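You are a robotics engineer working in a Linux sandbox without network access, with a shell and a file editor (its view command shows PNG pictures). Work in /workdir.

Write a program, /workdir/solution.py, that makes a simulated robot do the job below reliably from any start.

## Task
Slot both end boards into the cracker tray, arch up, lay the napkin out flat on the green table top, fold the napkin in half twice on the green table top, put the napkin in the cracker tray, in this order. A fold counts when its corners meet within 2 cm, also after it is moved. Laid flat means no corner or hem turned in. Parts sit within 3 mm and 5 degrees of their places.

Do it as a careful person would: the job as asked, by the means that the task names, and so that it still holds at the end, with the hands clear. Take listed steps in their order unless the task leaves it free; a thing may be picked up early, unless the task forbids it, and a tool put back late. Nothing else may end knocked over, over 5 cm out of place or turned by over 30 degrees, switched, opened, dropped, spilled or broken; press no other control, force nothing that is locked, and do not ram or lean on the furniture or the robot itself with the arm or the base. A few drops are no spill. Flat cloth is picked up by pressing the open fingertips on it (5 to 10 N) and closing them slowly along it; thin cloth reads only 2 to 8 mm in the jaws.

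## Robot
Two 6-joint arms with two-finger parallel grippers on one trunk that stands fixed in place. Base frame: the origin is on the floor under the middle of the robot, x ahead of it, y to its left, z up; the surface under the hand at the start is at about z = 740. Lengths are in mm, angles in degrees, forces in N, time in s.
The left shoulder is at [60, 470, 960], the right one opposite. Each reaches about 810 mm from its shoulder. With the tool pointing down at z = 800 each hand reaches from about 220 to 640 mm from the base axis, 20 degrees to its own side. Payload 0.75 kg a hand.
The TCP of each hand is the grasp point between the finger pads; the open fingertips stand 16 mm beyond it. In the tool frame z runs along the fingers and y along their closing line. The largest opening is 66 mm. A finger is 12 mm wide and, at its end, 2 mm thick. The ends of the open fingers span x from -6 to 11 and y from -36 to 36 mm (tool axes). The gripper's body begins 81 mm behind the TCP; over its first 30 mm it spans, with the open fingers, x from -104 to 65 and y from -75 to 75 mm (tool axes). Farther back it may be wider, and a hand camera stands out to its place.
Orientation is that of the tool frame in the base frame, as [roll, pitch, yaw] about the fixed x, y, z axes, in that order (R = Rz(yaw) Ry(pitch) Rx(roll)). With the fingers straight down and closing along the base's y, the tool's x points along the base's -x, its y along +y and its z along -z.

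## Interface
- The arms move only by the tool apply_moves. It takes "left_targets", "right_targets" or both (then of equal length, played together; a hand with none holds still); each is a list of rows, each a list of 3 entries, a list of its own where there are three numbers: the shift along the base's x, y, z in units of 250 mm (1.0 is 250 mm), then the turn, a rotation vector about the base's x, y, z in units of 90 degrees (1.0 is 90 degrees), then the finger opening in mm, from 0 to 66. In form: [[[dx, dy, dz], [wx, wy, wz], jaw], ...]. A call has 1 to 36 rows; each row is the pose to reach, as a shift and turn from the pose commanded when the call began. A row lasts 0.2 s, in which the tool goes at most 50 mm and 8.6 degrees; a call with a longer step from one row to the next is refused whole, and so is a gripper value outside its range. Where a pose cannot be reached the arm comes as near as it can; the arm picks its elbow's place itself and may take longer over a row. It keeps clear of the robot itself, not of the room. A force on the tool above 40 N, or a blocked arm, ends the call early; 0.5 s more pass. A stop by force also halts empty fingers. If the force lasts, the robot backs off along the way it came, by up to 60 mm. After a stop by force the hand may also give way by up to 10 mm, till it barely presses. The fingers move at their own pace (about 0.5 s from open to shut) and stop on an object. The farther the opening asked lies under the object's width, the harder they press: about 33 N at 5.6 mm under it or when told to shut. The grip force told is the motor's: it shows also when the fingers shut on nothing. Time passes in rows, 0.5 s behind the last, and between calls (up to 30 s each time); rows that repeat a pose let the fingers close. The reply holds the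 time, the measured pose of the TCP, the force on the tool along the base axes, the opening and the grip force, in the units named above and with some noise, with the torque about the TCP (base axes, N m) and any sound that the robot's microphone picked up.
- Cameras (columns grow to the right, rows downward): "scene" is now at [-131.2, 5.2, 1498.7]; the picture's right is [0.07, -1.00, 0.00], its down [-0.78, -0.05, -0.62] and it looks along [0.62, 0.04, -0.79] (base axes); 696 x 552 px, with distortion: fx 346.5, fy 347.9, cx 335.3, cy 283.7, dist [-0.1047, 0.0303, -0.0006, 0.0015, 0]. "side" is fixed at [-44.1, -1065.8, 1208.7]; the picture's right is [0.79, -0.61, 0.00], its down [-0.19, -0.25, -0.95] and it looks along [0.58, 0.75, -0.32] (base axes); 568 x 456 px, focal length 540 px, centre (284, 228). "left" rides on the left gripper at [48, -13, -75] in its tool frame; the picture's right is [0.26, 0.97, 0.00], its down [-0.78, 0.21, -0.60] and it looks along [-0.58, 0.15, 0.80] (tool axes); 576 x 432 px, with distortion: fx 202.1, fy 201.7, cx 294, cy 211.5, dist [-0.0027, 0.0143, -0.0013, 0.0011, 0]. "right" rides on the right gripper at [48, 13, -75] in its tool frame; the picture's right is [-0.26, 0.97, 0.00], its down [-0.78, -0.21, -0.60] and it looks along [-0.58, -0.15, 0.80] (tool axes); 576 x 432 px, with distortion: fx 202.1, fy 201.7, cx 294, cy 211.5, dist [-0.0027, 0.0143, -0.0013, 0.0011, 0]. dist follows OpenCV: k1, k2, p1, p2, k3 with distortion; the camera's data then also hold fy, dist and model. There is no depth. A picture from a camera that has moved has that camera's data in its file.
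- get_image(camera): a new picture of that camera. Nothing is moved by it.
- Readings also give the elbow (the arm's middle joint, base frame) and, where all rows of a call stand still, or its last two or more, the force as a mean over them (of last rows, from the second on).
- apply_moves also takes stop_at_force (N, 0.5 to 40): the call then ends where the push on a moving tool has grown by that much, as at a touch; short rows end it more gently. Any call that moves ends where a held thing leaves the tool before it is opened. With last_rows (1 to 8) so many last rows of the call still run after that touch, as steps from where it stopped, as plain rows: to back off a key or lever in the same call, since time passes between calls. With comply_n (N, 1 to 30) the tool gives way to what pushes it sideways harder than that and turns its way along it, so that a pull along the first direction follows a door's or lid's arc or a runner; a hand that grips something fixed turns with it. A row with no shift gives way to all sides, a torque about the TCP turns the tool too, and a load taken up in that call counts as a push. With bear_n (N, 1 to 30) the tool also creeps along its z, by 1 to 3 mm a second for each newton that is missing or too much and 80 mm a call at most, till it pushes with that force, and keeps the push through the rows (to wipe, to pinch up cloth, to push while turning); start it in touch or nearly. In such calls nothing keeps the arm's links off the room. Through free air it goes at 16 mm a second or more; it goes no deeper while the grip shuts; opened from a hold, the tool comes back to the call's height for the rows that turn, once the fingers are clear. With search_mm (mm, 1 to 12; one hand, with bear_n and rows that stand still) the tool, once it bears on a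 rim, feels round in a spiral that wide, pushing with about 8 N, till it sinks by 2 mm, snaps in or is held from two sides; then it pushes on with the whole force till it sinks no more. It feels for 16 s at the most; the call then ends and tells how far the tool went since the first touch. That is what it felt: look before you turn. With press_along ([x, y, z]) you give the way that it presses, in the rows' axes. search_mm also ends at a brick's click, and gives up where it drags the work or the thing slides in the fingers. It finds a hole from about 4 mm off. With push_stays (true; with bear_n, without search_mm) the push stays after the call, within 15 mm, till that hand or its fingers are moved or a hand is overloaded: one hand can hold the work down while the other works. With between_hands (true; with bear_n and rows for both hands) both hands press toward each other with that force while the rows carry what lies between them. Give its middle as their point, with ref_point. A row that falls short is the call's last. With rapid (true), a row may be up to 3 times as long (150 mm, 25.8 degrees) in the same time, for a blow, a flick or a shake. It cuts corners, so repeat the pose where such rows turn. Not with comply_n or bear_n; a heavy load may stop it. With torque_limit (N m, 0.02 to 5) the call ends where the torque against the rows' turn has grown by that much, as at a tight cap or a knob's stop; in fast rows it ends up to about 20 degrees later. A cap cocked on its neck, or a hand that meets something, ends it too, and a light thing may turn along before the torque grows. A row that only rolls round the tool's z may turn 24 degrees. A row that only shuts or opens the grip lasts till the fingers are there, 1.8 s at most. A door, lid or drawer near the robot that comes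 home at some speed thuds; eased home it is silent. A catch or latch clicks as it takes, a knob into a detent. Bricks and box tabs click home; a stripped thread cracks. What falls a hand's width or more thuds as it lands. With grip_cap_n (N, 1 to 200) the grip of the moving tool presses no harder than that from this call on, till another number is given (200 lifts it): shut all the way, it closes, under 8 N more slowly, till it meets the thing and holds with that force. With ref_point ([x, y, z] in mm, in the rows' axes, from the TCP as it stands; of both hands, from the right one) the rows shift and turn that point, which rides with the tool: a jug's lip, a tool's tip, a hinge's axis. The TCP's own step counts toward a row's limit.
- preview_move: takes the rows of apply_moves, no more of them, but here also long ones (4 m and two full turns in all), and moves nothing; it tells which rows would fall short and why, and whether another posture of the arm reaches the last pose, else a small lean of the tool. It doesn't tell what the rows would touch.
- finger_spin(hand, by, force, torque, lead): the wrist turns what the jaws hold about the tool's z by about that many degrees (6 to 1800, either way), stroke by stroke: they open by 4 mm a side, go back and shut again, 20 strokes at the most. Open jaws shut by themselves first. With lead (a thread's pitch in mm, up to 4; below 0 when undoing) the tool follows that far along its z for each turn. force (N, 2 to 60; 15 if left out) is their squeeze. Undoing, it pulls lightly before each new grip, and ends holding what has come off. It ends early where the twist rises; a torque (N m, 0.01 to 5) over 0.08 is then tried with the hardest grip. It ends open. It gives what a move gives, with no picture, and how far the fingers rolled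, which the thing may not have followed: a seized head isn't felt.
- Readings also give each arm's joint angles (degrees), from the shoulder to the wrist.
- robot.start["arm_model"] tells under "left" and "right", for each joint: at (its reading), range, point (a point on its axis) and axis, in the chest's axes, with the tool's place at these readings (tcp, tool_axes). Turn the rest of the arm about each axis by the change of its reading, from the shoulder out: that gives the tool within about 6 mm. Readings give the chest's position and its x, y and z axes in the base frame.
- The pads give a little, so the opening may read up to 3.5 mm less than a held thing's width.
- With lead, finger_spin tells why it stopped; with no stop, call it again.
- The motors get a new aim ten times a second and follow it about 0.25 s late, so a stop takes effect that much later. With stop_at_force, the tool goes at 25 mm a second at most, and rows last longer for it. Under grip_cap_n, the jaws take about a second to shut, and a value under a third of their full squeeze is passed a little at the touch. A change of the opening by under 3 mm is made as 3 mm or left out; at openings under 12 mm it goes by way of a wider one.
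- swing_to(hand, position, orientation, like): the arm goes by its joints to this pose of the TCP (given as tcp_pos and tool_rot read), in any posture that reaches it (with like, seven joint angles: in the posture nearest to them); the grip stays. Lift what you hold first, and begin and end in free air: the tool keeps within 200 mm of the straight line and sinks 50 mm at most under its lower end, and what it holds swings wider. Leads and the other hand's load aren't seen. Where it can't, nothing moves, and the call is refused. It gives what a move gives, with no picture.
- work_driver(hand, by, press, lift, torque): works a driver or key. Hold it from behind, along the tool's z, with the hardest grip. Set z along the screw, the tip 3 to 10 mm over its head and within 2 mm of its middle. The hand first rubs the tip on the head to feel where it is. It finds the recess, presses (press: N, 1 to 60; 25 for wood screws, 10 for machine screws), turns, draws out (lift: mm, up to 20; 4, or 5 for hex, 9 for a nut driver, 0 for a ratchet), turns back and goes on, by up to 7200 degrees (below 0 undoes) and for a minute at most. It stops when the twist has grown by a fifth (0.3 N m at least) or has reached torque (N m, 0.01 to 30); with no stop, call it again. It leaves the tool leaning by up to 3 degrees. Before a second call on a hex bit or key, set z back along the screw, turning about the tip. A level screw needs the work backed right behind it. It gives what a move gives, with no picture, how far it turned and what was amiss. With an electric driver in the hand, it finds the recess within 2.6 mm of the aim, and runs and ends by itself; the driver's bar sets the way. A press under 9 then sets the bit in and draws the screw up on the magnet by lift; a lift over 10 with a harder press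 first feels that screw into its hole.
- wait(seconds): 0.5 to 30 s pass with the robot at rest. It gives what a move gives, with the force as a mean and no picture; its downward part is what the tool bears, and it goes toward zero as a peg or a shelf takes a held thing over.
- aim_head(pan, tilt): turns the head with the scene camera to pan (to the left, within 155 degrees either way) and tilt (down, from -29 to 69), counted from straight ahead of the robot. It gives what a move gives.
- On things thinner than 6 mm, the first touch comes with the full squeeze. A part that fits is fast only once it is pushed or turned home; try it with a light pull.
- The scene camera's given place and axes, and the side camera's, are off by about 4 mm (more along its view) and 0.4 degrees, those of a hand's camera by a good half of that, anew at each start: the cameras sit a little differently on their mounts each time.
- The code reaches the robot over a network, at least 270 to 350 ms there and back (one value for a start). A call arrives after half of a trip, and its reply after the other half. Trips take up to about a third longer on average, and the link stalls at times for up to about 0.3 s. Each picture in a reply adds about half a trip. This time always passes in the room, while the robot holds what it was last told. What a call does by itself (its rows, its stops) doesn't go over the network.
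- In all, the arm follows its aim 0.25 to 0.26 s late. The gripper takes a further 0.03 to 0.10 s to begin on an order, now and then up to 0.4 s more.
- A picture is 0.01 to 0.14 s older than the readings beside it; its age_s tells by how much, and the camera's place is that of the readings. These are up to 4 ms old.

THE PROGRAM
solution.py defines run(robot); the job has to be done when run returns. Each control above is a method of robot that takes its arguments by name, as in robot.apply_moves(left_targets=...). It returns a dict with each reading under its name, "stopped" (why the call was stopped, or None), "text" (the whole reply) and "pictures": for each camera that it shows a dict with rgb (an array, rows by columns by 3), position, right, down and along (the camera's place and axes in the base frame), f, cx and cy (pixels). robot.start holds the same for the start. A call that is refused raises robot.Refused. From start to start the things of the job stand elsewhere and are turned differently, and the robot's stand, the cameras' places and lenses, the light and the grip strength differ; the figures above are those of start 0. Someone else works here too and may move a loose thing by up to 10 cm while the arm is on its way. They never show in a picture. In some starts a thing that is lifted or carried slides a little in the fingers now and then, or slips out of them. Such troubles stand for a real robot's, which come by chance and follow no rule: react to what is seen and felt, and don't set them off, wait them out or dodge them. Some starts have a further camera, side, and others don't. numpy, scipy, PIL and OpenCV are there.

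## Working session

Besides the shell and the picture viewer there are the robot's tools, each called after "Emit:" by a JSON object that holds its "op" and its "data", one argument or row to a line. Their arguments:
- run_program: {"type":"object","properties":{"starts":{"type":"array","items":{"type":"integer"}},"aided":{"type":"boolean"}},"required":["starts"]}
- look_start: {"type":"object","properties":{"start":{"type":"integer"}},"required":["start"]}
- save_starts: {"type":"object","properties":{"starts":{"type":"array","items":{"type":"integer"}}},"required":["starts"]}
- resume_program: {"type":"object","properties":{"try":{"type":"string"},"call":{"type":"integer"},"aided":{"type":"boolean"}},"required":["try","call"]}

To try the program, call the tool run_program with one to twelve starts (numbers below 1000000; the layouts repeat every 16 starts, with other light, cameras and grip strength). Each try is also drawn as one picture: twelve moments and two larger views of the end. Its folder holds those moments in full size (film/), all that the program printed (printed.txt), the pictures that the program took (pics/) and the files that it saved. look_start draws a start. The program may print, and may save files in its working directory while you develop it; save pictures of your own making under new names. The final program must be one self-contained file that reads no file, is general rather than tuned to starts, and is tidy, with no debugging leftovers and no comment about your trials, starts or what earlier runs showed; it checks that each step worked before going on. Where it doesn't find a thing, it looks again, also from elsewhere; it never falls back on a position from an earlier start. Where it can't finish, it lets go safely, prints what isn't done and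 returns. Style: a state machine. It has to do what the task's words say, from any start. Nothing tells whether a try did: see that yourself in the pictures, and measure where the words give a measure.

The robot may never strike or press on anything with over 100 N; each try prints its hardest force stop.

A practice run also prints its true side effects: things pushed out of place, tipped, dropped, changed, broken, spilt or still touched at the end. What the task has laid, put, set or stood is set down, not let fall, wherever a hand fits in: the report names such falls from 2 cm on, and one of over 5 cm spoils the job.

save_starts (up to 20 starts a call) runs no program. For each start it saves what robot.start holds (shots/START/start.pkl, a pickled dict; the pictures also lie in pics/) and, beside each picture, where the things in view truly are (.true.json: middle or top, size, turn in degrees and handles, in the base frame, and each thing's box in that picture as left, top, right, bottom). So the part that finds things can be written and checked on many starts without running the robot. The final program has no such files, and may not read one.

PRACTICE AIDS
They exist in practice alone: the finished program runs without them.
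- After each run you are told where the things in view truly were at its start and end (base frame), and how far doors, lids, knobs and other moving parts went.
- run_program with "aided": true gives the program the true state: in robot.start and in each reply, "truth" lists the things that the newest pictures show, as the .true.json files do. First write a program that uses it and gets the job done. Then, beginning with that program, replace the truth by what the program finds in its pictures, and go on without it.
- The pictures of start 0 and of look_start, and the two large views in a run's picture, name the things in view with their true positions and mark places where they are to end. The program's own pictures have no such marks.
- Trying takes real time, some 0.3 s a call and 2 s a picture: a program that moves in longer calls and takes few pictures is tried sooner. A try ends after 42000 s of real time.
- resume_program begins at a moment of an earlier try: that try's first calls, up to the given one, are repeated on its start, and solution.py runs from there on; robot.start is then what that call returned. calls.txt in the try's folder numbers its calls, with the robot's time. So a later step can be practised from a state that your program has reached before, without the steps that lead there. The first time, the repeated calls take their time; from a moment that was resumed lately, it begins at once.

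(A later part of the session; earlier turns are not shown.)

```bash
cd /workdir; cat src/e_reach.py src/h_plans.py
```

```text
# ---------------------------------------------------------------- the table at one look, and where the hands can go

PLATFORM_X, PLATFORM_TOP, NEAREST_TOUCH, LOW_THINGS = 176.0, 828.0, 230.0, 68.0
DOWN = [0.0, 0.0, -1.0]
PINCH_GAP, STROKE_GAP = 46.0, 12.0


def tip_pose(point, yaw, lean=0.0, toward=None):
    """Like tool_pose, for the point between the fingertips."""
    return tool_pose(point, yaw, lean, toward) @ pose([-PAD_X, 0, -TIP])


def touch_pose(point, yaw, lean, toward, gap):
    """Like tool_pose, for the lowest part of the fingertips."""
    T = tool_pose((0, 0, 0), yaw, lean, toward)
    return shifted(T, point - touch_of(T, gap))


def touch_of(T, gap=0.0):
    ends = apply(T, box([-1.0, 9.4], [-gap / 2, gap / 2], [TIP]))
    return ends[ends[:, 2] < ends[:, 2].min() + 0.3].mean(axis=0)


def tip_of(T):
    return apply(T, [PAD_X, 0, TIP])


def tilt_of(T):
    """By how many degrees the fingertip on the tool's +y side stands higher than the other."""
    return math.degrees(math.asin(T[2, 1]))


def about_tips(T, swing):
    """The pose turned about its fingertips by a rotation vector."""
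    return pose(tip_of(T) + turn(swing) @ (T[:3, 3] - tip_of(T)), turn(swing) @ T[:3, :3])


def tipped(T, angle):
    """The pose with its tilt grown by this angle."""
    return about_tips(T, unit(np.cross(T[:3, 1], UP)) * angle)


def hand_points(gap):
    """Points on the outside of the hand behind the fingertips, in the tool's axes."""
    half, carriers = gap / 2, min(gap / 2 + 56, 75)
    return np.vstack([box([-8, 16], [-half - 11, half + 11], [-5]), box([-17, 23], [-half - 24, half + 24], [-30]),
                      box([-25, 31], [-carriers, 0, carriers], [-48]), box([70], [-25, 0, 25], [-72, -110]),
                      box([-35, 15, 62], [-76, -38, 0, 38, 76], [-78, -110]),
                      box([-106, -70], [-35, 0, 35], [-92, -130, -170, -215])])


def depth_in(mask):
    """For each cell, how many cells it lies inside the mask; below 0 outside."""
    return ndimage.distance_transform_edt(mask) - ndimage.distance_transform_edt(~mask)


def cloth_mask(shot, chart, z, allowed):
    """The chart's cells that the gingham covers: its yellow checks and what is not green round them."""
    pixels = chart.pixels(shot, z)
    red, yellow, light = (shot.sample(image, pixels) for image in (shot.red, shot.yellow, shot.light))
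    other = (red > 0.095) & (red < 0.42) & (light * np.exp(red) > 0.8) & shot.clear(pixels) & allowed
    checks = other & (yellow > 0.3)
    pale = other & (red < 0.24) & (light > 0.7)
    near = 18 / chart.cell
    other = grown(grown(other, 2), -2)
    parts = patches(grown(checks & grown(pale, near), 1.9 * near) & grown(other, -2))
    if not parts:
        return None
    core = max(parts, key=lambda part: np.sum(part & checks))
    if np.sum(core & checks) * chart.cell ** 2 < 250:
        return None
    return ndimage.binary_fill_holes(grown(core, 3) & other)


class Table:
    """The table top in a picture of the scene camera: the napkin, the free space and the height of all else."""

    def __init__(self, shot, tray):
        self.chart = chart = Chart((60, 960), (-760, 760), 2.0)
        green, top = table_region(shot, chart)
        pixels = chart.pixels(shot, TABLE_Z)
        light, self.yellow = shot.sample(shot.light, pixels), shot.sample(shot.yellow, pixels)
        self.red = shot.sample(shot.rgb[..., 0], pixels) / shot.table_rgb[0]
        lit = (green & (light > 0.8)).sum(axis=1)
        self.near = chart.x[np.argmax(lit > 0.45 * np.maximum(green.sum(axis=1), 200)), 0]
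        top &= chart.x >= self.near
        rim = apply(tray, box([-127, 127], [-130, 130], [0, 45]))
        beside = ~chart.polygon(np.vstack([rim, shot.on_level(shot.pixels(rim))]))
        self.cloth = cloth_mask(shot, chart, TABLE_Z + 1, grown(top, 12) & beside)
        free = green | ~shot.clear(pixels) | (False if self.cloth is None else grown(self.cloth, 4))
        free = grown(grown(free, 4), -4) & beside & top
        front = (chart.x < self.near + 8) & (chart.y < chart.y[top].max() - 10)
        self.berth = chart.cell * depth_in(free | front & beside)
        depth = chart.cell * ndimage.distance_transform_edt(~(free | front))
        paper = grown(grown(~free & (self.yellow < -0.09) & (light > 0.85), -3), 24)
        height = np.where(paper | ~top, np.minimum(3.3 * depth, 280), np.minimum(8 * depth, LOW_THINGS))
        height[~beside] = LOW_THINGS
        height[chart.polygon(apply(tray, box([-112, 112], [-107, 107], [0])))] = TRAY_FLOOR
        height[chart.x < PLATFORM_X] = PLATFORM_TOP - TABLE_Z
        self.height = TABLE_Z + ndimage.maximum_filter(height, 7)

    def at(self, image, points):
        cells = np.clip(self.chart.cells(points).round().astype(int), 0, np.array(image.shape) - 1)
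        return image[cells[..., 0], cells[..., 1]]

    def admits(self, T, gap):
        """Whether a hand at this pose keeps clear of the table and of what stands on it."""
        points = apply(T, hand_points(gap))
        return np.all(points[:, 2] > self.at(self.height, points) + 4)

    def crowding(self, points, margin, front):
        """By how many mm each set of points comes too near to other things, and reaches over this front line."""
        return (np.maximum(margin - self.at(self.berth, points).min(axis=-1), 0),
                np.maximum(front - points[..., 0].min(axis=-1), 0))

    def bears(self, arm, T, gap):
        """The arm's slack for setting the fingertips down in this pose; below 0 if it cannot."""
        if tip_of(T)[0] < max(NEAREST_TOUCH, self.near + 4):
            return -1.0
        slack = min(arm.slack(T), arm.slack(shifted(T, UP * 45))) - 3
        return slack if slack < 0 or self.admits(T, gap) else -1.0

    def stances(self, arm, point, along, gap=PINCH_GAP):
        """(cost, pose) for both open fingertips on the table about a point, closing along a bearing."""
        found = []
        for yaw, lean in itertools.product((along + 90, along - 90), range(-45, 46, 5)):
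            T = touch_pose(np.array([point[0], point[1], TABLE_Z]), yaw, lean, yaw, gap)
            slack = self.bears(arm, T, gap)
            if slack > 0:
                found.append(((lean / 25) ** 2 + effort(arm, T, slack), T))
        return found

    def holds(self, arm, point, yaw, aim, last, twist):
        """(cost, pose) for the shut fingertips at a point in the air, best pointing along aim, coming from the last pose."""
        found, outward = [], bearing(np.asarray(point) - SHOULDER[arm.name])
        roll, low, upright = arm.joints(last)[5], point[2] < TABLE_Z + 25, aim[2] < -0.99
        leans = [(0, 0, 0)] + [(0, lean, outward + side) for lean in range(8, 81, 8)
                               for side in (0, -35, 35, -70, 70, -120, 120, 180) if abs(side) < 60 or lean < 40]
        if upright:
            leans += [(off, lean, yaw + off + side) for lean in range(6, 49, 6) for side in (0, 180)
                      for off in ({0, -twist, twist, -twist / 2, twist / 2} if low else (0,))]
        else:
            leans += [(0, lean, bearing(aim) + side) for lean in range(10, 51, 8) for side in (0, -20, 20)]
        for off, lean, toward in leans:
            T = tip_pose(point, yaw + off, lean, toward)
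            slack = arm.slack(T)
            if slack > 4 and abs(arm.joints(T)[5] - roll) < 120 and self.admits(T, PINCH_GAP if low and upright else 12):
                found.append((math.degrees(math.acos(min(T[:3, 2] @ aim, 1))) / 30 + abs(off) / 40 + apart(T, last)[1] / 60
                              + max(14 - slack, 0) / 4 + 2 * (low and upright and askew(T)), T))
        return found

    def carry(self, start, stations, twist=0.0):
        """Paths of poses from the start poses through stations (per arm: fingertip point, yaw and aim), or None."""
        paths, last = {arm: [] for arm in start}, start
        for station in stations:
            found = best_together({arm: self.holds(arm, *station[arm], last[arm], twist) for arm in start}, 12)
            if found is None or any(arm.slack(blend(last[arm], T, part)) < 1
                                    for arm, T in found[1].items() for part in (0.25, 0.5, 0.75)):
                return None
            last = found[1]
            for arm, T in last.items():
                paths[arm].append(T)
        return paths

    def strokes(self, arm, start, end):
        """(cost, first pose) for fingertips that slide over the table from one point to another."""
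        found = []
        outward = bearing(max(start - SHOULDER[arm.name], end - SHOULDER[arm.name], key=np.linalg.norm))
        for off, lean, side in itertools.product((0, -40, 40, -80, 80), range(0, 55, 9), (0, -45, 45, 180)):
            first = touch_pose(start, outward + 180 + off, lean, outward + side, STROKE_GAP)
            slack = self.bears(arm, shifted(first, end - start), STROKE_GAP) if lean or not side else -1.0
            for part in (0, 0.5):
                slack = slack if slack < 0 else min(slack, self.bears(arm, shifted(first, part * (end - start)), STROKE_GAP))
            if slack > 0:
                found.append(((lean / 25) ** 2 + (off / 90) ** 2 + max(11 - slack, 0) / 6, first))
        return found


def effort(arm, T, slack):
    """A cost for a pose near the end of the arm's reach or of its wrist's roll."""
    return max(11 - slack, 0) / 6 + (max(abs(arm.joints(T)[5]) - 100, 0) / 50) ** 2


def askew(T):
    return abs(tilt_of(T)) > 0.6


def hands_apart(poses, gap):
    if len(poses) < 2:
        return True
    wrists = [apply(T, box([0], [0], [-115, -145, -175, -WRIST_TO_TCP])) for T in poses]
    bodies = [apply(T, hand_points(gap)) for T in poses]
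    return math.dist(wrists[0][-1], wrists[1][-1]) > 185 and all(spatial.distance.cdist(a, b).min() > least for a, b, least in (
        (*bodies, 34), (wrists[0], bodies[1], 63), (wrists[1], bodies[0], 63)))


def best_together(options, gap):
    """The cheapest (cost, pose per arm) of each arm's options with which the hands keep apart, or None."""
    lists = [sorted(found, key=lambda option: option[0])[:24] for found in options.values()]
    for choice in sorted(itertools.product(*lists), key=lambda choice: sum(option[0] for option in choice)):
        if hands_apart([option[1] for option in choice], gap):
            return sum(option[0] for option in choice), {arm: option[1] for arm, option in zip(options, choice)}
    return None


# ---------------------------------------------------------------- plans for the napkin

CORNER_INSET, HEM_INSET, CREASE_INSET, STACK_INSET = 15.0, 13.0, 16.0, 21.0
LIP, LIP_INSET, UPPER_GAIN = 9.0, 3.5, 3.0
WHOLE_HANG, HALF_HANG, STACK_HANG, WHOLE_SPAN = 290.0, 155.0, 180.0, 298.0
DRAW_GAP, HEM_DRAW, HEM_LEAD = 36.0, 40.0, 35.0


class Lay:
    """A way to lay down cloth that hangs from the hands: they come down while they draw it along the table."""

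    def __init__(self, end, line, way, run):
        self.end, self.line, self.way, self.run = np.array([end[0], end[1], TABLE_Z]), line, way, run
        self.across, self.travel = heading(line), heading(line + 90 * way)

    def rectangle(self, width, length):
        """Points round the patch of table that reaches back from the hands' last place."""
        u, v = np.meshgrid(np.linspace(-length, 0, 13), np.linspace(-width / 2, width / 2, 13))
        rim = (np.abs(v) == width / 2) | (u == 0) | (u == -length)
        return self.end + u[rim, None] * self.travel + v[rim, None] * self.across

    def descent(self, length, low):
        """Marks (way still to go, height) for the point between the hands, from hanging free to this low one."""
        first, second = np.array([[self.run, length + 12], [self.run - 45, length - 18]])
        return [first, second, (second + low) / 2, low]

    def fold_course(self):
        return self.places(self.descent(HALF_HANG, (max(self.run - 1.3 * HALF_HANG - 30, 12), 15)) + [(0, 6)])

    def hem_course(self, length=WHOLE_HANG, lead=HEM_LEAD, draw=HEM_DRAW):
        """For cloth held near its leading end: the hands set it down short of its place and then draw it on."""
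        return self.places(self.descent(length, (lead + draw - 4, 20)) + [(lead + draw, 3), (lead, 3)])

    def places(self, marks):
        return [self.end - back * self.travel + UP * height for back, height in marks]


class Pair:
    """Two hands that hold cloth between them, and how each is turned to the line from right to left."""

    def __init__(self, poses, ease=2.0, flat=()):
        self.poses, self.ease, self.flat = poses, ease, flat
        left, right = (tip_of(T) for _, T in sorted(poses.items(), key=lambda item: item[0].name))
        self.middle, self.line, self.span = (left + right) / 2, bearing(left - right), np.linalg.norm((left - right)[:2])

    def station(self, middle, line=None):
        swing = 0.0 if line is None else wrap(line - self.line)
        half = heading(self.line + swing) * (self.span - self.ease) / 2
        return {arm: (middle + (half if arm.name == "left" else -half) + UP * arm.floor, tool_yaw(T) + swing,
                      rot_z(swing) @ T[:3, 2] if arm in self.flat else DOWN) for arm, T in self.poses.items()}

    def outward(self, arm):
        return heading(self.line) * (1 if arm.name == "left" else -1)


def strain(lay, span, height, lead=0.0):
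    """A cost that grows as the hands get toward the end of their reach in a lay."""
    cost = 0.0
    for middle, easy in ((lay.end - lead * lay.travel, 640), (lay.end - lay.run * lay.travel, 770 - 0.15 * height)):
        for name, sign in (("left", 0.5), ("right", -0.5)):
            cost += (max(math.dist((middle + sign * span * lay.across)[:2], SHOULDER[name][:2]) - easy, 0) / 35) ** 2
    return cost


def pinch_strain(name, point, ridge, gain=110):
    """A rough cost of an arm's reach for a pinch whose ridge runs in this direction, along which leaning gains so many mm."""
    x, y = (point - SHOULDER[name])[:2]
    along, across = abs(x * ridge[0] + y * ridge[1]), x * ridge[1] - y * ridge[0]
    return (max(math.hypot(max(along - gain, 0), across) - 550, 0) / 12) ** 2


def lays(table, width, length, lines, ways, runs, overhang):
    """(cost, lay) of the lays that leave cloth of this size on the free table; overhang is the mm that cost 1."""
    ends = np.stack(np.meshgrid(np.arange(230, 700, 10.0), np.arange(-130, 300, 12.0), [0.0]), axis=-1).reshape(-1, 1, 3)
    front = max(table.near, NEAREST_TOUCH - 12)
    for line, way in itertools.product(lines, ways):
        shape = Lay((0, 0), line, way, 0)
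        near, over = table.crowding(ends + shape.rectangle(width, length), 12, front + 8)
        costs = near / 6 + over / overhang + table.crowding(ends + shape.rectangle(width, 1), 0, front + 20)[1]
        swept = [table.crowding(ends + shape.rectangle(width, run), 4, PLATFORM_X + 22) for run in runs]
        swept = np.array([(near + over) / 10 + (max(runs) - run) / 35 for (near, over), run in zip(swept, runs)])
< truncated lines 289-291 >
...Lay(ends[k, 0], line, way, runs[swept[:, k].argmin()])


def lay_paths(table, pair, lay, course, lift=True, twist=0.0):
    """Paths that take held cloth to the start of a lay's course and along it, or None."""
    top = np.array([pair.middle[0], pair.middle[1], course[0][2]])
    stations = [pair.station(pair.middle + UP * 30), pair.station(top)] if lift else []
    stations.append(pair.station((top + course[0]) / 2 + UP * 15, pair.line + wrap(lay.line - pair.line) / 2))
    return table.carry(pair.poses, stations + [pair.station(place, lay.line) for place in course], twist)


def best_lay(table, pair, ranked, course_of, outlook=lambda lay: 0.0, lift=True, twist=0.0):
    """The best (cost, lay, paths) of the first few (cost, lay) that are unlike each other; outlook adds a cost."""
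    plans, tried = [], []
    for cost, lay in sorted(ranked, key=lambda item: item[0]):
        if len(tried) >= 30 or plans and (len(tried) >= 8 or min(plan[0] for plan in plans) < cost + 0.6):
            break
        if any(np.linalg.norm(lay.end - other.end) + 100 * np.linalg.norm(lay.travel - other.travel) < 22 for other in tried):
            continue
        tried.append(lay)
        ahead = outlook(lay)
        paths = ahead < np.inf and lay_paths(table, pair, lay, course_of(lay), lift, twist)
        if paths:
            plans.append((cost + ahead + 0.7 * sum(askew(path[-1]) for path in paths.values()), lay, paths))
    return min(plans, key=lambda plan: plan[0], default=None)


def free_middle(table):
    """The middle of the place where the napkin has most room to lie open within both arms' reach."""
    def cost(item):
        return item[0] + (np.linalg.norm(item[1].end - [400 + SIDE / 2, 50, TABLE_Z]) / 50) ** 2

    lay = min(lays(table, SIDE + 20, SIDE, [90], [-1], [SIDE], 6), key=cost)[1]
    return lay.end - SIDE / 2 * lay.travel


def openings(table, home, way, span):
    """(cost, lay) of the lays that spread the whole napkin, toward the robot (way 1) or away from it."""
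    return [(cost + (np.linalg.norm(lay.end - SIDE / 2 * lay.travel - home) / 45) ** 2
             + ((lay.line - 90) / 25) ** 2 + strain(lay, span, WHOLE_HANG, HEM_LEAD), lay)
            for cost, lay in lays(table, SIDE + 10, SIDE, (70, 80, 90, 100, 110), [way], (360, 385, 410), 8)]


def hem_first(table, paths, travel):
    """The paths of a hem course with the fingers pointing ahead while they come down, so that the hem lands ahead."""
    def pointing(arm, T):
        ahead = math.degrees(math.asin(T[:3, 2] @ travel))
        turned = (about_tips(T, np.cross(travel, UP) * max(lean - ahead, 0)) for lean in (26, 18, 10))
        return next((P for P in turned if arm.slack(P) > 3 and table.admits(P, 2)), T)

    return {arm: path[:-3] + [pointing(arm, T) for T in path[-3:-1]] + path[-2:] for arm, path in paths.items()}


def plan_opening(table, pair, home, way):
    """(lay, paths) that lay hanging cloth out open, in this way if it can be."""
    for way in (way, -way):
        plan = best_lay(table, pair, openings(table, home, way, pair.span), Lay.hem_course, lift=False, twist=36)
        if plan:
            return plan[1], hem_first(table, plan[2], plan[1].travel)
    raise Setback("there is no room to lay the napkin out")


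def plan_lift(table, pair, home):
    """Paths that lift held cloth off the table, with the hands side by side over its free middle; or None."""
    top = np.array([min(home[0], 420), min(home[1], 90), TABLE_Z + SIDE + 30])
    swing = wrap(90 - pair.line)
    return table.carry(pair.poses, [pair.station(pair.middle + UP * 30)] + [
        pair.station(pair.middle + (top - pair.middle) * [part ** 2, part ** 2, part], pair.line + swing * part ** 2)
        for part in (0.45, 0.75, 1.0)])


def edge_grasps(table, cloth, arms, a, b, margin):
    """(cost, poses) to pinch the cloth at both ends of a stretch of its outline, for either order of the hands."""
    ends, found = [], []
    for tip, along in ((a, unit(b - a)), (b, unit(a - b))):
        spots = [(cloth.spot(tip, bearing(along) + 90 + skew, PINCH_GAP, margin), skew) for skew in (0, -15, 15, -30, 30, -50, 50)]
        ends.append((tip, along, [(spot, skew) for spot, skew in spots if spot is not None]))
    for order in (ends, ends[::-1]):
        if order[0][1][1] < 0.3:
            found.append(best_together({arm: [
                (0.5 * cost + (abs(skew) / 25) ** 1.5 + max(np.linalg.norm(spot - tip) - 44, 0) / 15, T) for spot, skew in spots
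                for cost, T in table.stances(arm, spot, bearing(along) + 90 + skew)]
                for arm, (tip, along, spots) in zip(arms, order)}, PINCH_GAP))
    return [grasp for grasp in found if grasp and Pair(grasp[1]).span > 110]


def plan_hang(table, cloth, arms, home, leading, margin):
    """(poses, way to lay) for the best edge to lift the napkin by; or None."""
    lay_cost = {way: min(cost for cost, _ in openings(table, home, way, WHOLE_SPAN)) for way in (1, -1)}
    plans = []
    for cost, a, b in cloth.edges(leading)[:8]:
        if plans and cost > min(plan[0] for plan in plans) - 0.3:
            break
        for effort, poses in edge_grasps(table, cloth, arms, a, b, margin):
            pair = Pair(poses)
            way = 1 if np.cross(b - a, UP) @ heading(pair.line + 90) > 0 else -1
            if plan_lift(table, pair, home):
                plans.append((cost + 0.4 * effort + 0.15 * (lay_cost[way] - min(lay_cost.values())), poses, way))
    return min(plans, key=lambda plan: plan[0])[1:] if plans else None


def plan_drag(table, cloth, arms, goal):
    """{arm: (first pose, shift)} for a stroke that slides the napkin toward a goal by its foremost part; or None."""
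    shift, options = goal - cloth.middle, []
    inner = cloth.points[table.chart.value(cloth.depth, cloth.points) > 16]
    for arm, ahead in itertools.product(arms, (200, 50, 0) if len(inner) else ()):
        start = inner[np.linalg.norm(inner - cloth.middle - ahead * unit(shift), axis=1).argmin()]
        for part in (1.0, 0.8, 0.6):
            found = table.strokes(arm, start, start + part * shift)
            options += [(cost + 10 * (1 - part) + (200 - ahead) / 150, {arm: (T, part * shift)}) for cost, T in found]
            if found:
                break
    return min(options, key=lambda option: option[0])[1] if options else None


def hem_pull(table, cloth, arms, hem):
    """(cost, strokes) that pull a hem straight and out to where it belongs, or None."""
    a, b, c, d = np.roll(cloth.corners, -hem, axis=0)
    peaks, along = np.roll(cloth.peaks, -hem, axis=0)[:2], unit(b - a + c - d)
    outward = np.cross(along, UP)
    starts = [cloth.spot(peak, 0, 0, 13) for peak in peaks]
    goals = (c + d) / 2 + SIDE * outward + np.outer([-1, 1], along) * (SIDE / 2 + 3)
    least = np.max((peaks - goals) @ outward)
    for extra in (28, 18, 8, -4, -20, -40):
        ends = goals + outward * max(extra, least)
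        shifts, found = ends - peaks, []
        if table.at(table.berth, ends).min() < 4 or ends[:, 0].min() < table.near + 4:
            continue
        for order in ([0, 1], [1, 0]):
            if unit(starts[order[0]] - starts[order[1]])[1] > -0.3:
                choice = best_together({arm: table.strokes(arm, starts[k], starts[k] + shifts[k])
                                        for arm, k in zip(arms, order)}, STROKE_GAP)
                if choice:
                    found.append((choice[0] + (28 - extra) / 10, {arm: (choice[1][arm], shifts[k]) for arm, k in zip(arms, order)}))
        if found:
            return min(found, key=lambda option: option[0])
    return None


def plan_smoothing(table, cloth, arms, pulled):
    """(strokes, outward direction) for the hem that most needs pulling, given the directions pulled so far; or None."""
    plans = []
    for hem in range(4):
        a, b, c, d = np.roll(cloth.peaks, -hem, axis=0)
        outward = unit(a + b - c - d)
        pull = hem_pull(table, cloth, arms, hem)
        if pull and max(np.linalg.norm(shift) for _, shift in pull[1].values()) > 10:
            drawn = sum(shift @ outward for _, shift in pull[1].values())
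            gain = (1.5 * max(SIDE - math.dist(a, b), 0) + cloth.ragged[hem] + 0.4 * abs(cloth.skew)
                    + 0.5 * min(max(2 * SIDE - math.dist(a, d) - math.dist(b, c), 0), 0.6 * drawn))
            plans.append((pull[0] - gain * 0.35 ** sum(outward @ old > 0.7 for old in pulled), pull[1], outward))
    return min(plans, key=lambda plan: plan[0])[1:] if plans else None


def fold_grasp(table, arms, ends, insets, skews=(0, -12, 12, -24, 24)):
    """The best (cost, poses) to pinch a fold line this far inside its two ends, or None."""
    found = []
    for order in ([0, 1], [1, 0]):
        inward = unit(ends[order[1]] - ends[order[0]])
        if inward[1] < 0.3:
            found.append(best_together({arm: [(cost + (skew / 15) ** 2, T) for skew in skews for cost, T in table.stances(
                arm, ends[k] + sign * inward * (insets[k] + PINCH_GAP / 2 * math.sin(math.radians(abs(skew)))),
                bearing(inward) + 90 + skew)] for arm, k, sign in zip(arms, order, (1, -1))}, PINCH_GAP))
    return min(filter(None, found), key=lambda grasp: grasp[0], default=None)


def doubled_grasp(table, arms, hems, crease):
    """The best (cost, poses) to lift two layers by a fold line: at the crease, and by the lower layer's lip; or None."""
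    found, inward = [], unit(crease - hems)
    along = bearing(inward) + 90
    for at_hems, at_crease in (arms, arms[::-1]):
        if inward[1] * (1 if at_hems.name == "left" else -1) < 0.35:
            options = {at_hems: [(cost, T) for cost, T in table.stances(at_hems, hems + inward * LIP_INSET, along)
                                 if 0.05 < -T[:3, 2] @ inward < 0.38],
                       at_crease: table.stances(at_crease, crease - inward * CREASE_INSET, along)}
            found.append(best_together({arm: options[arm] for arm in arms}, PINCH_GAP))
    return min(filter(None, found), key=lambda grasp: grasp[0], default=None)


def stack_grasps(table, arm, corner, inward):
    """(cost, pose) to pinch the folded napkin at the corner where its four corners lie."""
    found, tip = [], corner + inward * math.sqrt(2) * STACK_INSET
    for skew in (0, -22, 22, -45, 45):
        point = tip + heading(bearing(inward) + skew) * PINCH_GAP / 2
        found += [(cost + abs(skew) / 25, T) for cost, T in table.stances(arm, point, bearing(inward) + skew)]
    return sorted(found, key=lambda option: option[0])


def next_fold(table, arms, lay, roughly):
    """The cost of pinching the napkin for its second fold after this lay."""
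    crease, hems, inward = lay.end + 12 * lay.travel, lay.end - HALF_HANG * lay.travel, lay.travel
    if roughly:
        return min(pinch_strain(far, hems, inward, 50) + pinch_strain(near, crease, inward) + 10 * max(inward[0] + 0.4, 0)
                   + (max(350 - crease[0], 0) / 15) ** 2
                   for far, near, side in (("left", "right", 1), ("right", "left", -1)) if inward[1] * side < 0.35)
    grasp = doubled_grasp(table, arms, hems, crease)
    return 0.4 * grasp[0] if grasp else np.inf


def next_carry(table, arm, lay, side, roughly):
    """The cost of pinching the napkin's four corners after this lay, with the first fold's hems to this side."""
    corner, inward = lay.end - HALF_HANG * lay.travel + side * lay.across * SIDE / 4, unit(lay.travel - side * lay.across)
    if roughly:
        return pinch_strain(arm.name, corner + 50 * inward, np.cross(inward, UP)) / 4
    grasps = stack_grasps(table, arm, corner, inward)
    return 0.4 * grasps[0][0] if grasps else np.inf


def plan_fold(table, arms, corners, open_side):
    """(grasp poses, lay, paths) that halve the napkin; open_side is where the hems of a first fold lie, or None."""
    middles, second = (corners + np.roll(corners, -1, axis=0)) / 2, open_side is not None
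    choices = sorted((middles[[0, 2]], middles[[1, 3]]), key=lambda ends: np.linalg.norm(ends[0] - ends[1]))
    if second:
        grasps = [doubled_grasp(table, arms, *sorted(choices[0], key=lambda end: -end @ open_side))]
    else:
        grasps = [fold_grasp(table, arms, ends, (HEM_INSET, HEM_INSET)) for ends in choices]
    for _, poses in sorted(filter(None, grasps), key=lambda grasp: grasp[0]):
        pair = Pair(poses, ease=0.0)

        def outlook(lay, roughly=False):
            if second:
                return next_carry(table, arms[1], lay, np.sign(open_side @ heading(pair.line)), roughly)
            return next_fold(table, arms, lay, roughly)

        lines = [line for line in pair.line + np.arange(-90, 91, 15) if -10 < wrap(line - 90) + 90 < 190]
        goal = np.array([400, 20, TABLE_Z] if second else [430, 75, TABLE_Z])
        ranked = [(cost + (np.linalg.norm(lay.end - 70 * lay.travel - goal) / 70) ** 2 + strain(lay, pair.span, HALF_HANG)
                   + (wrap(lay.line - pair.line) / 50) ** 2 + outlook(lay, True), lay)
                  for cost, lay in lays(table, pair.span + 30, HALF_HANG + 8, lines, (1, -1), (200, 225, 250), 1)]
        plan = best_lay(table, pair, ranked, Lay.fold_course, outlook)
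        if plan:
            return poses, plan[1], plan[2]
    raise Setback("there is no way to fold the napkin where it lies")


def plan_stowing(table, arm, corner, inward, tray):
    """(grasp pose, lay, paths) that carry the folded napkin by a corner and lay it along a diagonal of the tray."""
    plans, high = [], TABLE_Z + LOW_THINGS + STACK_HANG + 50
    for cost, T in stack_grasps(table, arm, corner, inward)[:12:3]:
        start = tip_of(T)
        for diagonal in yaw_of(tray) + np.array([45, 135, 225, 315]):
            lay = Lay(tray[:3, 3] + heading(diagonal) * (SIDE / 2 / math.sqrt(2) + 5), diagonal - 90, 1, SIDE / math.sqrt(2) + 24)
            course = [place + UP * TRAY_FLOOR for place in lay.hem_course(STACK_HANG, math.sqrt(2) * STACK_INSET + DRAW_GAP / 2, 22)]
            over = np.array([course[0][0], course[0][1], high])
            top = np.array([start[0], start[1], high]) + inward * 60
            swing = wrap(diagonal + 180 - bearing(inward))
            for swing in (swing, swing - 360 * np.sign(swing))[:1 + (abs(swing) > 120)]:
                marks = [(start + UP * 30, 0), (top, 0)] + [(top + part * (over - top), part) for part in (0.33, 0.67, 1)]
                paths = table.carry({arm: T}, [{arm: (place + UP * arm.floor, tool_yaw(T) + part * swing, DOWN)}
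                                               for place, part in marks + [(place, 1) for place in course]], 20)
                if paths:
                    last = paths[arm][-1]
                    plans.append((cost + abs(swing) / 120 + 8 * (1 + last[2, 2]) + 2 * askew(last), T, lay, paths))
    if not plans:
        raise Setback("there is no way to take the napkin to the tray")
    _, T, lay, paths = min(plans, key=lambda plan: plan[0])
    return T, lay, hem_first(table, paths, lay.travel)
```

```bash
cd /workdir; cat src/g_cloth.py src/i_hands.py
```

```text
# ---------------------------------------------------------------- the napkin as the scene camera shows it

SIDE, CHECK_PERIOD = 340.0, 29.8


class Cloth:
    """The napkin's outline on the table, the four straight sides that fit it best, and the run of its checks."""

    def __init__(self, table):
        self.chart = table.chart
        self.outline = self.find_outline(table)
        mask = np.zeros(table.cloth.shape, np.uint8)
        mask = cv2.fillPoly(mask, [np.round(self.chart.cells(self.outline)[:, ::-1] * 16).astype(np.int32)], 1, shift=4) > 0
        self.points = self.chart.place(np.argwhere(mask))
        self.share = cv2.contourArea(self.outline[:, :2].astype(np.float32)) / SIDE ** 2
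        self.middle = self.points.mean(axis=0)
        self.depth = self.chart.cell * (depth_in(mask) - np.where(mask, 1, 0))
        self.hull = np.sort(spatial.ConvexHull(self.outline[:, :2]).vertices)
        self.grain = self.find_grain(table.yellow, mask)
        self.corners, self.ragged = self.fit_sides()
        self.lengths = np.linalg.norm(np.roll(self.corners, -1, axis=0) - self.corners, axis=1)
        self.blunt = spatial.distance.cdist(self.corners, self.outline).min(axis=1)
        self.peaks = self.outline[(self.outline @ (self.corners - np.roll(self.corners, 2, axis=0)).T).argmax(axis=0)]
        self.skew = np.linalg.norm(self.corners[0] - self.corners[2]) - np.linalg.norm(self.corners[1] - self.corners[3])

    def find_outline(self, table):
        """Points round the cloth, counter-clockwise, where the picture's red falls off most steeply."""
        contour = max(cv2.findContours(table.cloth.astype(np.uint8), cv2.RETR_LIST, cv2.CHAIN_APPROX_NONE)[0], key=len)
        contour = contour[:, 0, ::-1].copy()
        rough = self.chart.place(contour if cv2.contourArea(contour, oriented=True) > 0 else contour[::-1])
        rough = ndimage.gaussian_filter1d(rough, 1.0, axis=0, mode="wrap")
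        outward = np.cross(ndimage.gaussian_filter1d(rough, 2.0, axis=0, order=1, mode="wrap"), UP)
        outward /= np.linalg.norm(outward, axis=1, keepdims=True) + 1e-9
        steps = np.arange(-8.0, 4.1)
        red = self.chart.value(table.red, (rough[:, None] + steps[:, None] * outward[:, None]).reshape(-1, 3))
        fall = np.maximum(-np.diff(red.reshape(len(rough), -1), axis=1), 0) ** 2 + 1e-5
        fall = ndimage.gaussian_filter1d(fall, 1.0, axis=0, mode="wrap")
        return rough + outward * (fall @ (steps[1:] - 0.5) / fall.sum(axis=1))[:, None]

    def find_grain(self, yellow, mask):
        """Per cell a complex number: its angle is four times the checks' bearing, its size (to 1) how plain they are."""
        window = ndimage.find_objects(mask.astype(np.uint8))[0]
        inside, x, y = grown(mask, -1)[window], self.chart.x[window], self.chart.y[window]

        def mean(image):
            return cv2.GaussianBlur((image * inside).astype(np.float32), (0, 0), 17 / self.chart.cell)

        weight = mean(1.0) + 1e-3
        signal, grain = yellow[window] - mean(yellow[window]) / weight, np.zeros(mask.shape, complex)
        for angle in range(0, 180, 10):
            phase = 2 * math.pi / CHECK_PERIOD * (x * heading(angle)[0] + y * heading(angle)[1])
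            power = mean(signal * np.cos(phase)) ** 2 + mean(signal * np.sin(phase)) ** 2
            grain[window] += power * np.exp(4j * math.radians(angle))
        grain[window] /= weight * mean(signal ** 2) + 1e-6
        return grain

    def fit_sides(self):
        """Corners (counter-clockwise from near right), and how far the outline strays from the side after each."""
        yaw = wrap(cv2.minAreaRect(self.outline[self.hull, :2].astype(np.float32))[2], 90)
        normals = np.array([heading(yaw - 90 + 90 * k) for k in range(4)])
        behind = (self.outline @ normals.T).max(axis=0) - self.outline @ normals.T
        lines, ragged = [], []
        for k, normal in enumerate(normals):
            along = np.cross(UP, normal)
            points = self.outline[behind.argmin(axis=1) == k]
            if len(points) < 8:
                points = self.outline[np.argsort(behind[:, k])[:8]]
            u, v = points @ along, points @ normal
            slope, level = 0.0, np.percentile(v, 70)
            for scale in (12, 6, 3, 2):
                slope, level = np.polyfit(u, v, 1, w=1 / (1 + ((v - slope * u - level) / scale) ** 2))
            slope = np.clip(slope, -0.6, 0.6)
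            lines.append(np.r_[(normal - slope * along)[:2], level])
            ragged.append(np.percentile(np.abs(v - slope * u - level), 97))
        lines = np.array(lines)
        corners = [np.linalg.solve(lines[[k - 1, k], :2], lines[[k - 1, k], 2]) for k in range(4)]
        return np.c_[corners, np.full(4, TABLE_Z)], np.array(ragged)

    @property
    def nearly_open(self):
        return self.share > 0.8 and self.lengths.min() > 260 and self.blunt.max() < 45

    def flaws(self, front):
        """How far the napkin is from lying flat and square behind this front line; under 1 it does."""
        return max((SIDE - self.lengths.min()) / 8, self.blunt.max() / 10, self.ragged.max() / 8, abs(self.skew) / 14,
                   (1 - self.share) / 0.03, (front + 8 - self.outline[:, 0].min()) / 4)

    def tips(self):
        """Indices of the outline's points at which its convex hull turns."""
        kept = self.hull
        while len(kept) > 3:
            before, here, after = (self.outline[np.roll(kept, step)] for step in (1, 0, -1))
            areas = np.cross(here - before, after - here)[:, 2]
            if np.min(areas / np.linalg.norm(after - before, axis=1)) > 6:
                break
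            kept = np.delete(kept, np.argmin(areas / np.linalg.norm(after - before, axis=1)))
        return kept

    def edges(self, leading):
        """(cost, start, end) of stretches of the outline, counter-clockwise; the more like a whole hem, the cheaper."""
        found = []
        for i, j in itertools.permutations(self.tips(), 2):
            a, b = self.outline[i], self.outline[j]
            length, along = np.linalg.norm(b - a), unit(b - a)
            outward = np.cross(along, UP)
            off = (np.roll(self.outline, -i, axis=0)[:(j - i) % len(self.outline) + 1] - a) @ outward
            if not 140 < length < 420 or off.max() > 50:
                continue
            strip = a + np.linspace(0.1, 0.9, 12)[:, None] * (b - a) - 16 * outward
            turned = (self.grain * np.exp(-4j * math.radians(bearing(along)))).real
            beyond = np.mean(np.abs((self.points[::7] - (a + b) / 2) @ along) > length / 2 + 10)
            found.append((abs(length - SIDE) / (20 if self.nearly_open else 45) + np.mean(np.maximum(off, -0.6 * off)) / 5 + 6 * beyond
                          + 2.5 * (1 - min(self.chart.value(turned, strip).mean(), 1)) + 2 * max(outward @ leading, 0), a, b))
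        return sorted(found, key=lambda edge: edge[0])

    def spot(self, target, along, gap, margin):
        """The point nearest the target at which both open fingertips stand this far inside the outline."""
        steps = np.arange(-90, 91, 2.0)
        points = (target + np.stack(np.meshgrid(steps, steps, [0.0]), axis=-1)).reshape(-1, 3)
        depth = [self.chart.value(self.depth, points + part * gap / 2 * heading(along)) for part in (-1, 0, 1)]
        points = points[np.min(depth, axis=0) >= margin]
        return points[np.linalg.norm(points - target, axis=1).argmin()] if len(points) else None


def find_hem(shot, point, outward):
    """How far beyond a point on the cloth's level its edge lies, and by what angle that is turned; or None."""
    u, v = np.meshgrid(np.arange(-44, 45, 2.0), np.arange(-24, 24.1, 0.5), indexing="ij")
    along = np.cross(UP, outward)
    pixels = shot.pixels((point + u[..., None] * along + v[..., None] * outward).reshape(-1, 3)).reshape(*u.shape, 2)
    cloth = np.clip((shot.sample(shot.red, pixels) - 0.04) / 0.09, 0, 1)
    seen = shot.clear(pixels) & (shot.sample(shot.light, pixels) > 0.2)
    step = ndimage.correlate1d(cloth, np.array([1, 1, 1, 0, -1, -1, -1]) / 3, axis=1)
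    step = np.where(ndimage.minimum_filter1d(seen, 7, axis=1), step, 0)
    rows = np.flatnonzero(step.max(axis=1) > 0.5)
    if len(rows) < 8:
        return None
    u, v = u[rows, 0], v[0, step[rows].argmax(axis=1)]
    slope, level = 0.0, np.median(v)
    for scale in (3.0, 1.5, 1.0):
        slope, level = np.polyfit(u, v, 1, w=1 / (1 + ((v - slope * u - level) / scale) ** 2))
    return level, -math.degrees(math.atan(slope))


def find_checks(shot, point, along):
    """How far from a point, in this direction, the nearest line between two stripes lies, and by what angle it is turned."""
    u, v = np.meshgrid(np.arange(-46, 46.1), np.arange(-46, 46.1), indexing="ij")
    points = point + u[..., None] * along + v[..., None] * np.cross(UP, along)
    pixels = shot.pixels(points.reshape(-1, 3)).reshape(*u.shape, 2)
    seen = grown(shot.clear(pixels) & (shot.sample(shot.red, pixels) > 0.1) & (shot.sample(shot.light, pixels) > 0.3), -2)
    if seen.sum() < 900:
        return None
    u, v, yellow, fits = u[seen], v[seen], shot.sample(shot.yellow, pixels)[seen], []
    for slant in np.arange(-14, 14.1):
        phases = 2 * math.pi / CHECK_PERIOD * rot_z(-slant)[:2, :2] @ [u, v]
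        weights, miss = np.linalg.lstsq(np.c_[np.cos(phases.T), np.sin(phases.T), np.ones(len(u))], yellow, rcond=None)[:2]
        fits.append((miss[0] / len(u) / yellow.var(), slant, math.degrees(math.atan2(weights[2], weights[0]))))
    miss, slant, phase = min(fits)
    return (wrap(phase + 90, 180) / 360 * CHECK_PERIOD, slant) if miss < 0.6 else None


# ---------------------------------------------------------------- handling cloth

PINCH_FORCE, THINNEST_CLOTH, THICKEST_CLOTH, HEM_DIP = 12.0, 1.0, 16.0, 5.0


def holds_cloth(arm):
    return arm.jaw == 0 and THINNEST_CLOTH < arm.gap <= THICKEST_CLOTH


class Hands:
    """What the fingers do with cloth."""

    def __init__(self, rig):
        self.rig = rig

    def approach(self, poses, jaw):
        self.rig.travel({arm: shifted(T, UP * 45) for arm, T in poses.items()}, jaw=jaw, height=860)
        self.rig.move({arm: shifted(T, UP * (arm.floor + 12)) for arm, T in poses.items()}, speed=120)
        self.rig.move({arm: shifted(T, UP * (arm.floor + 3)) for arm, T in poses.items()}, speed=50)

    def feel_floor(self, arms):
        """Notes the height at which the fingertips read when they bear on the table."""
        for arm in arms:
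            edge = apply(arm.pose, box([-1.0, 9.4], [0.0], [TIP]))[:, 2].min() - TABLE_Z - 0.5
            arm.floor = float(np.clip(edge, -7.0, arm.floor + 4.0))

    def bear(self, rows, force):
        """Bears on the table through rows of (pose, opening) for each arm."""
        return self.rig.play({arm: [(arm.joints(T), jaw) for T, jaw in steps] for arm, steps in rows.items()},
                             bear_n=force, press_along=DOWN)

    @staticmethod
    def righted(arm, angle):
        """The arm's pose, tipped by as much of this angle as a row and the arm's reach allow."""
        poses = (tipped(arm.pose, part * np.clip(angle, -7, 7)) for part in (1.0, 0.7, 0.4))
        return next((T for T in poses if arm.slack(T) > 0), arm.pose)

    def pinch(self, arms, gap, force):
        """Bears on the cloth with both open fingertips alike and shuts them; returns the arms that hold nothing."""
        self.bear({arm: [(arm.pose, gap)] * 3 for arm in arms}, force)
        level = {arm: self.righted(arm, -1.3 * tilt_of(arm.pose)) for arm in arms}
        self.bear({arm: [(T, gap)] * 3 + [(T, 0.0)] for arm, T in level.items()}, force)
        if any(arm.gap > THICKEST_CLOTH for arm in arms):
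            self.bear({arm: [(arm.pose, 0.0)] for arm in arms}, force)
        self.feel_floor(arms)
        return [arm for arm in arms if not holds_cloth(arm)]

    def take(self, poses, lip=None):
        """Pinches the cloth with these poses, one maybe on the lip to this side, and lifts it a little.

        A hand that misses tries once more. Returns the poses in which the fingertips came down.
        """
        self.approach(poses, PINCH_GAP)
        if lip is not None:
            arm = max(poses, key=lambda arm: tip_of(poses[arm]) @ lip)
            self.tread_hem(arm, poses[arm], lip)
        landed = {arm: arm.pose for arm in poses}
        empty = self.pinch(poses, PINCH_GAP, PINCH_FORCE)
        if empty:
            self.bear({arm: [(arm.pose, PINCH_GAP + 8)] for arm in empty}, 6)
            empty = self.pinch(empty, PINCH_GAP + 8, PINCH_FORCE + 4)
        if empty:
            self.unpinch(poses)
            raise Setback("the fingers did not get hold of the napkin")
        self.follow({arm: [shifted(arm.pose, UP * 18)] for arm in poses}, speed=80)
        return landed

    def hem_miss(self, arm, outward, level):
        """The shift and the turn that would bring the fingertips onto the lip of the hem that the hand's camera shows."""
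        hem = find_hem(self.rig.look(arm), np.r_[touch_of(arm.pose)[:2], level], outward)
        if hem is None:
            raise Setback("the hem is not to be seen from the hand")
        return (hem[0] - LIP_INSET) * outward, wrap(bearing(outward) + hem[1] - tool_yaw(arm.pose), 180)

    def tread_hem(self, arm, T, outward):
        """Sets both fingertips, which hover near this pose, down just inside a hem."""
        level = TABLE_Z + arm.floor
        for attempt in range(5):
            shift, slant = self.hem_miss(arm, outward, level)
            if attempt and np.linalg.norm(shift) < 1.5 and abs(slant) < 4:
                return
            aside = (touch_of(T) - touch_of(arm.pose)) - outward * ((touch_of(T) - touch_of(arm.pose)) @ outward)
            point = np.r_[(touch_of(arm.pose) + shift + aside)[:2], level]
            T = about_tips(T, UP * np.clip(wrap(tool_yaw(arm.pose) + slant - tool_yaw(T)), -8, 8))
            T = shifted(T, point - touch_of(T))
            if attempt:
                self.rig.move({arm: shifted(arm.pose, UP * 10)}, speed=50)
            self.rig.move({arm: [shifted(T, UP * height) for height in (10, 3)]}, speed=40, hold=1)
            self.bear({arm: [(arm.pose, arm.jaw)] * 4}, 5)
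            self.feel_floor([arm])
            level = touch_of(arm.pose)[2]
        raise Setback("the fingertips did not get onto the hem")

    def follow(self, paths, first=0, last=None, **options):
        """Moves along a stretch of planned paths with the cloth in the fingers."""
        reply = self.rig.move({arm: path[first:last] for arm, path in paths.items()}, **options)
        if not all(map(holds_cloth, paths)):
            raise Setback("the napkin slipped from the fingers")
        if reply["stopped"] or any(apart(arm.pose, path[first:last][-1])[0] > 40 for arm, path in paths.items()):
            raise Setback("the hands fell short with the napkin")

    def lay_fold(self, paths, travel):
        """Lifts cloth by its fold line, lets it come to rest, lays it down and lets go."""
        self.follow(paths, 0, -4, speed=130, hold=3)
        self.follow(paths, -4, None, speed=110)
        self.release(paths, 14 * travel)

    def lay_out(self, paths, travel):
        """Lays down cloth that hangs from near its leading end, and draws that straight with the leading fingertips."""
        self.follow(paths, 0, -6, speed=130, hold=3)
        self.follow(paths, -6, -3, speed=110)
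        self.follow(paths, -3, -1, speed=60)
        self.bear({arm: [(arm.pose, 0.0)] * 2 for arm in paths}, 4)
        rows = {}
        for arm, (*_, down, end) in paths.items():
            first = self.righted(arm, -HEM_DIP * np.sign(down[:3, 1] @ travel) - tilt_of(arm.pose))
            end = shifted(end, UP * (tip_of(first) - tip_of(end))[2])
            last = next((T for T in [tipped(end, tilt_of(first) - tilt_of(end))] if arm.slack(T) > 0), end)
            rows[arm] = [(first, 0.0)] + [(blend(first, last, part), DRAW_GAP) for part in (0, 0.25, 0.5, 0.75, 1, 1)]
        self.bear(rows, 4)
        self.rise(paths)

    def stretch(self, moving, holding):
        """Draws one hand away from the other until the cloth between them is taut."""
        pair = Pair({arm: arm.pose for arm in (moving, holding)})
        outward = pair.outward(moving)
        if pair.span < WHOLE_SPAN - 20:
            self.rig.move({moving: [shifted(moving.pose, outward * step) for step in (-8, 3)]}, speed=50, hold=1)
            self.rig.move({moving: shifted(moving.pose, outward * (WHOLE_SPAN - pair.span))}, speed=25, stop_at_force=5)
        if not (holds_cloth(moving) and holds_cloth(holding)):
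            raise Setback("the napkin slipped from the fingers")

    def rise(self, arms, sweep=(0.0, 0.0, 0.0)):
        self.rig.move({arm: [arm.nearest(shifted(arm.pose, sweep + UP * height)) for height in (6, 70)] for arm in arms}, speed=110)

    def release(self, arms, sweep=(0.0, 0.0, 0.0)):
        """Opens the fingers a little and draws them off the cloth."""
        self.rig.grip(arms, 16.0)
        self.rise(arms, sweep)

    def unpinch(self, arms):
        """Opens the fingers on the table, so that they smooth out what they had drawn up, and lifts them."""
        self.bear({arm: [(arm.pose, 0.0)] * 2 + [(arm.pose, PINCH_GAP)] for arm in arms}, 5)
        self.rise(arms)

    def draw(self, strokes):
        """Sets the fingertips on the cloth and slides it along the table: for each arm a first pose and a shift."""
        self.approach({arm: first for arm, (first, _) in strokes.items()}, STROKE_GAP)
        self.bear({arm: [(arm.pose, STROKE_GAP)] * 2 for arm in strokes}, 4)
        self.rig.move({arm: shifted(arm.pose, shift) for arm, (_, shift) in strokes.items()},
                      speed=100, hold=1, bear_n=4, press_along=DOWN)
        self.rise(strokes)
```

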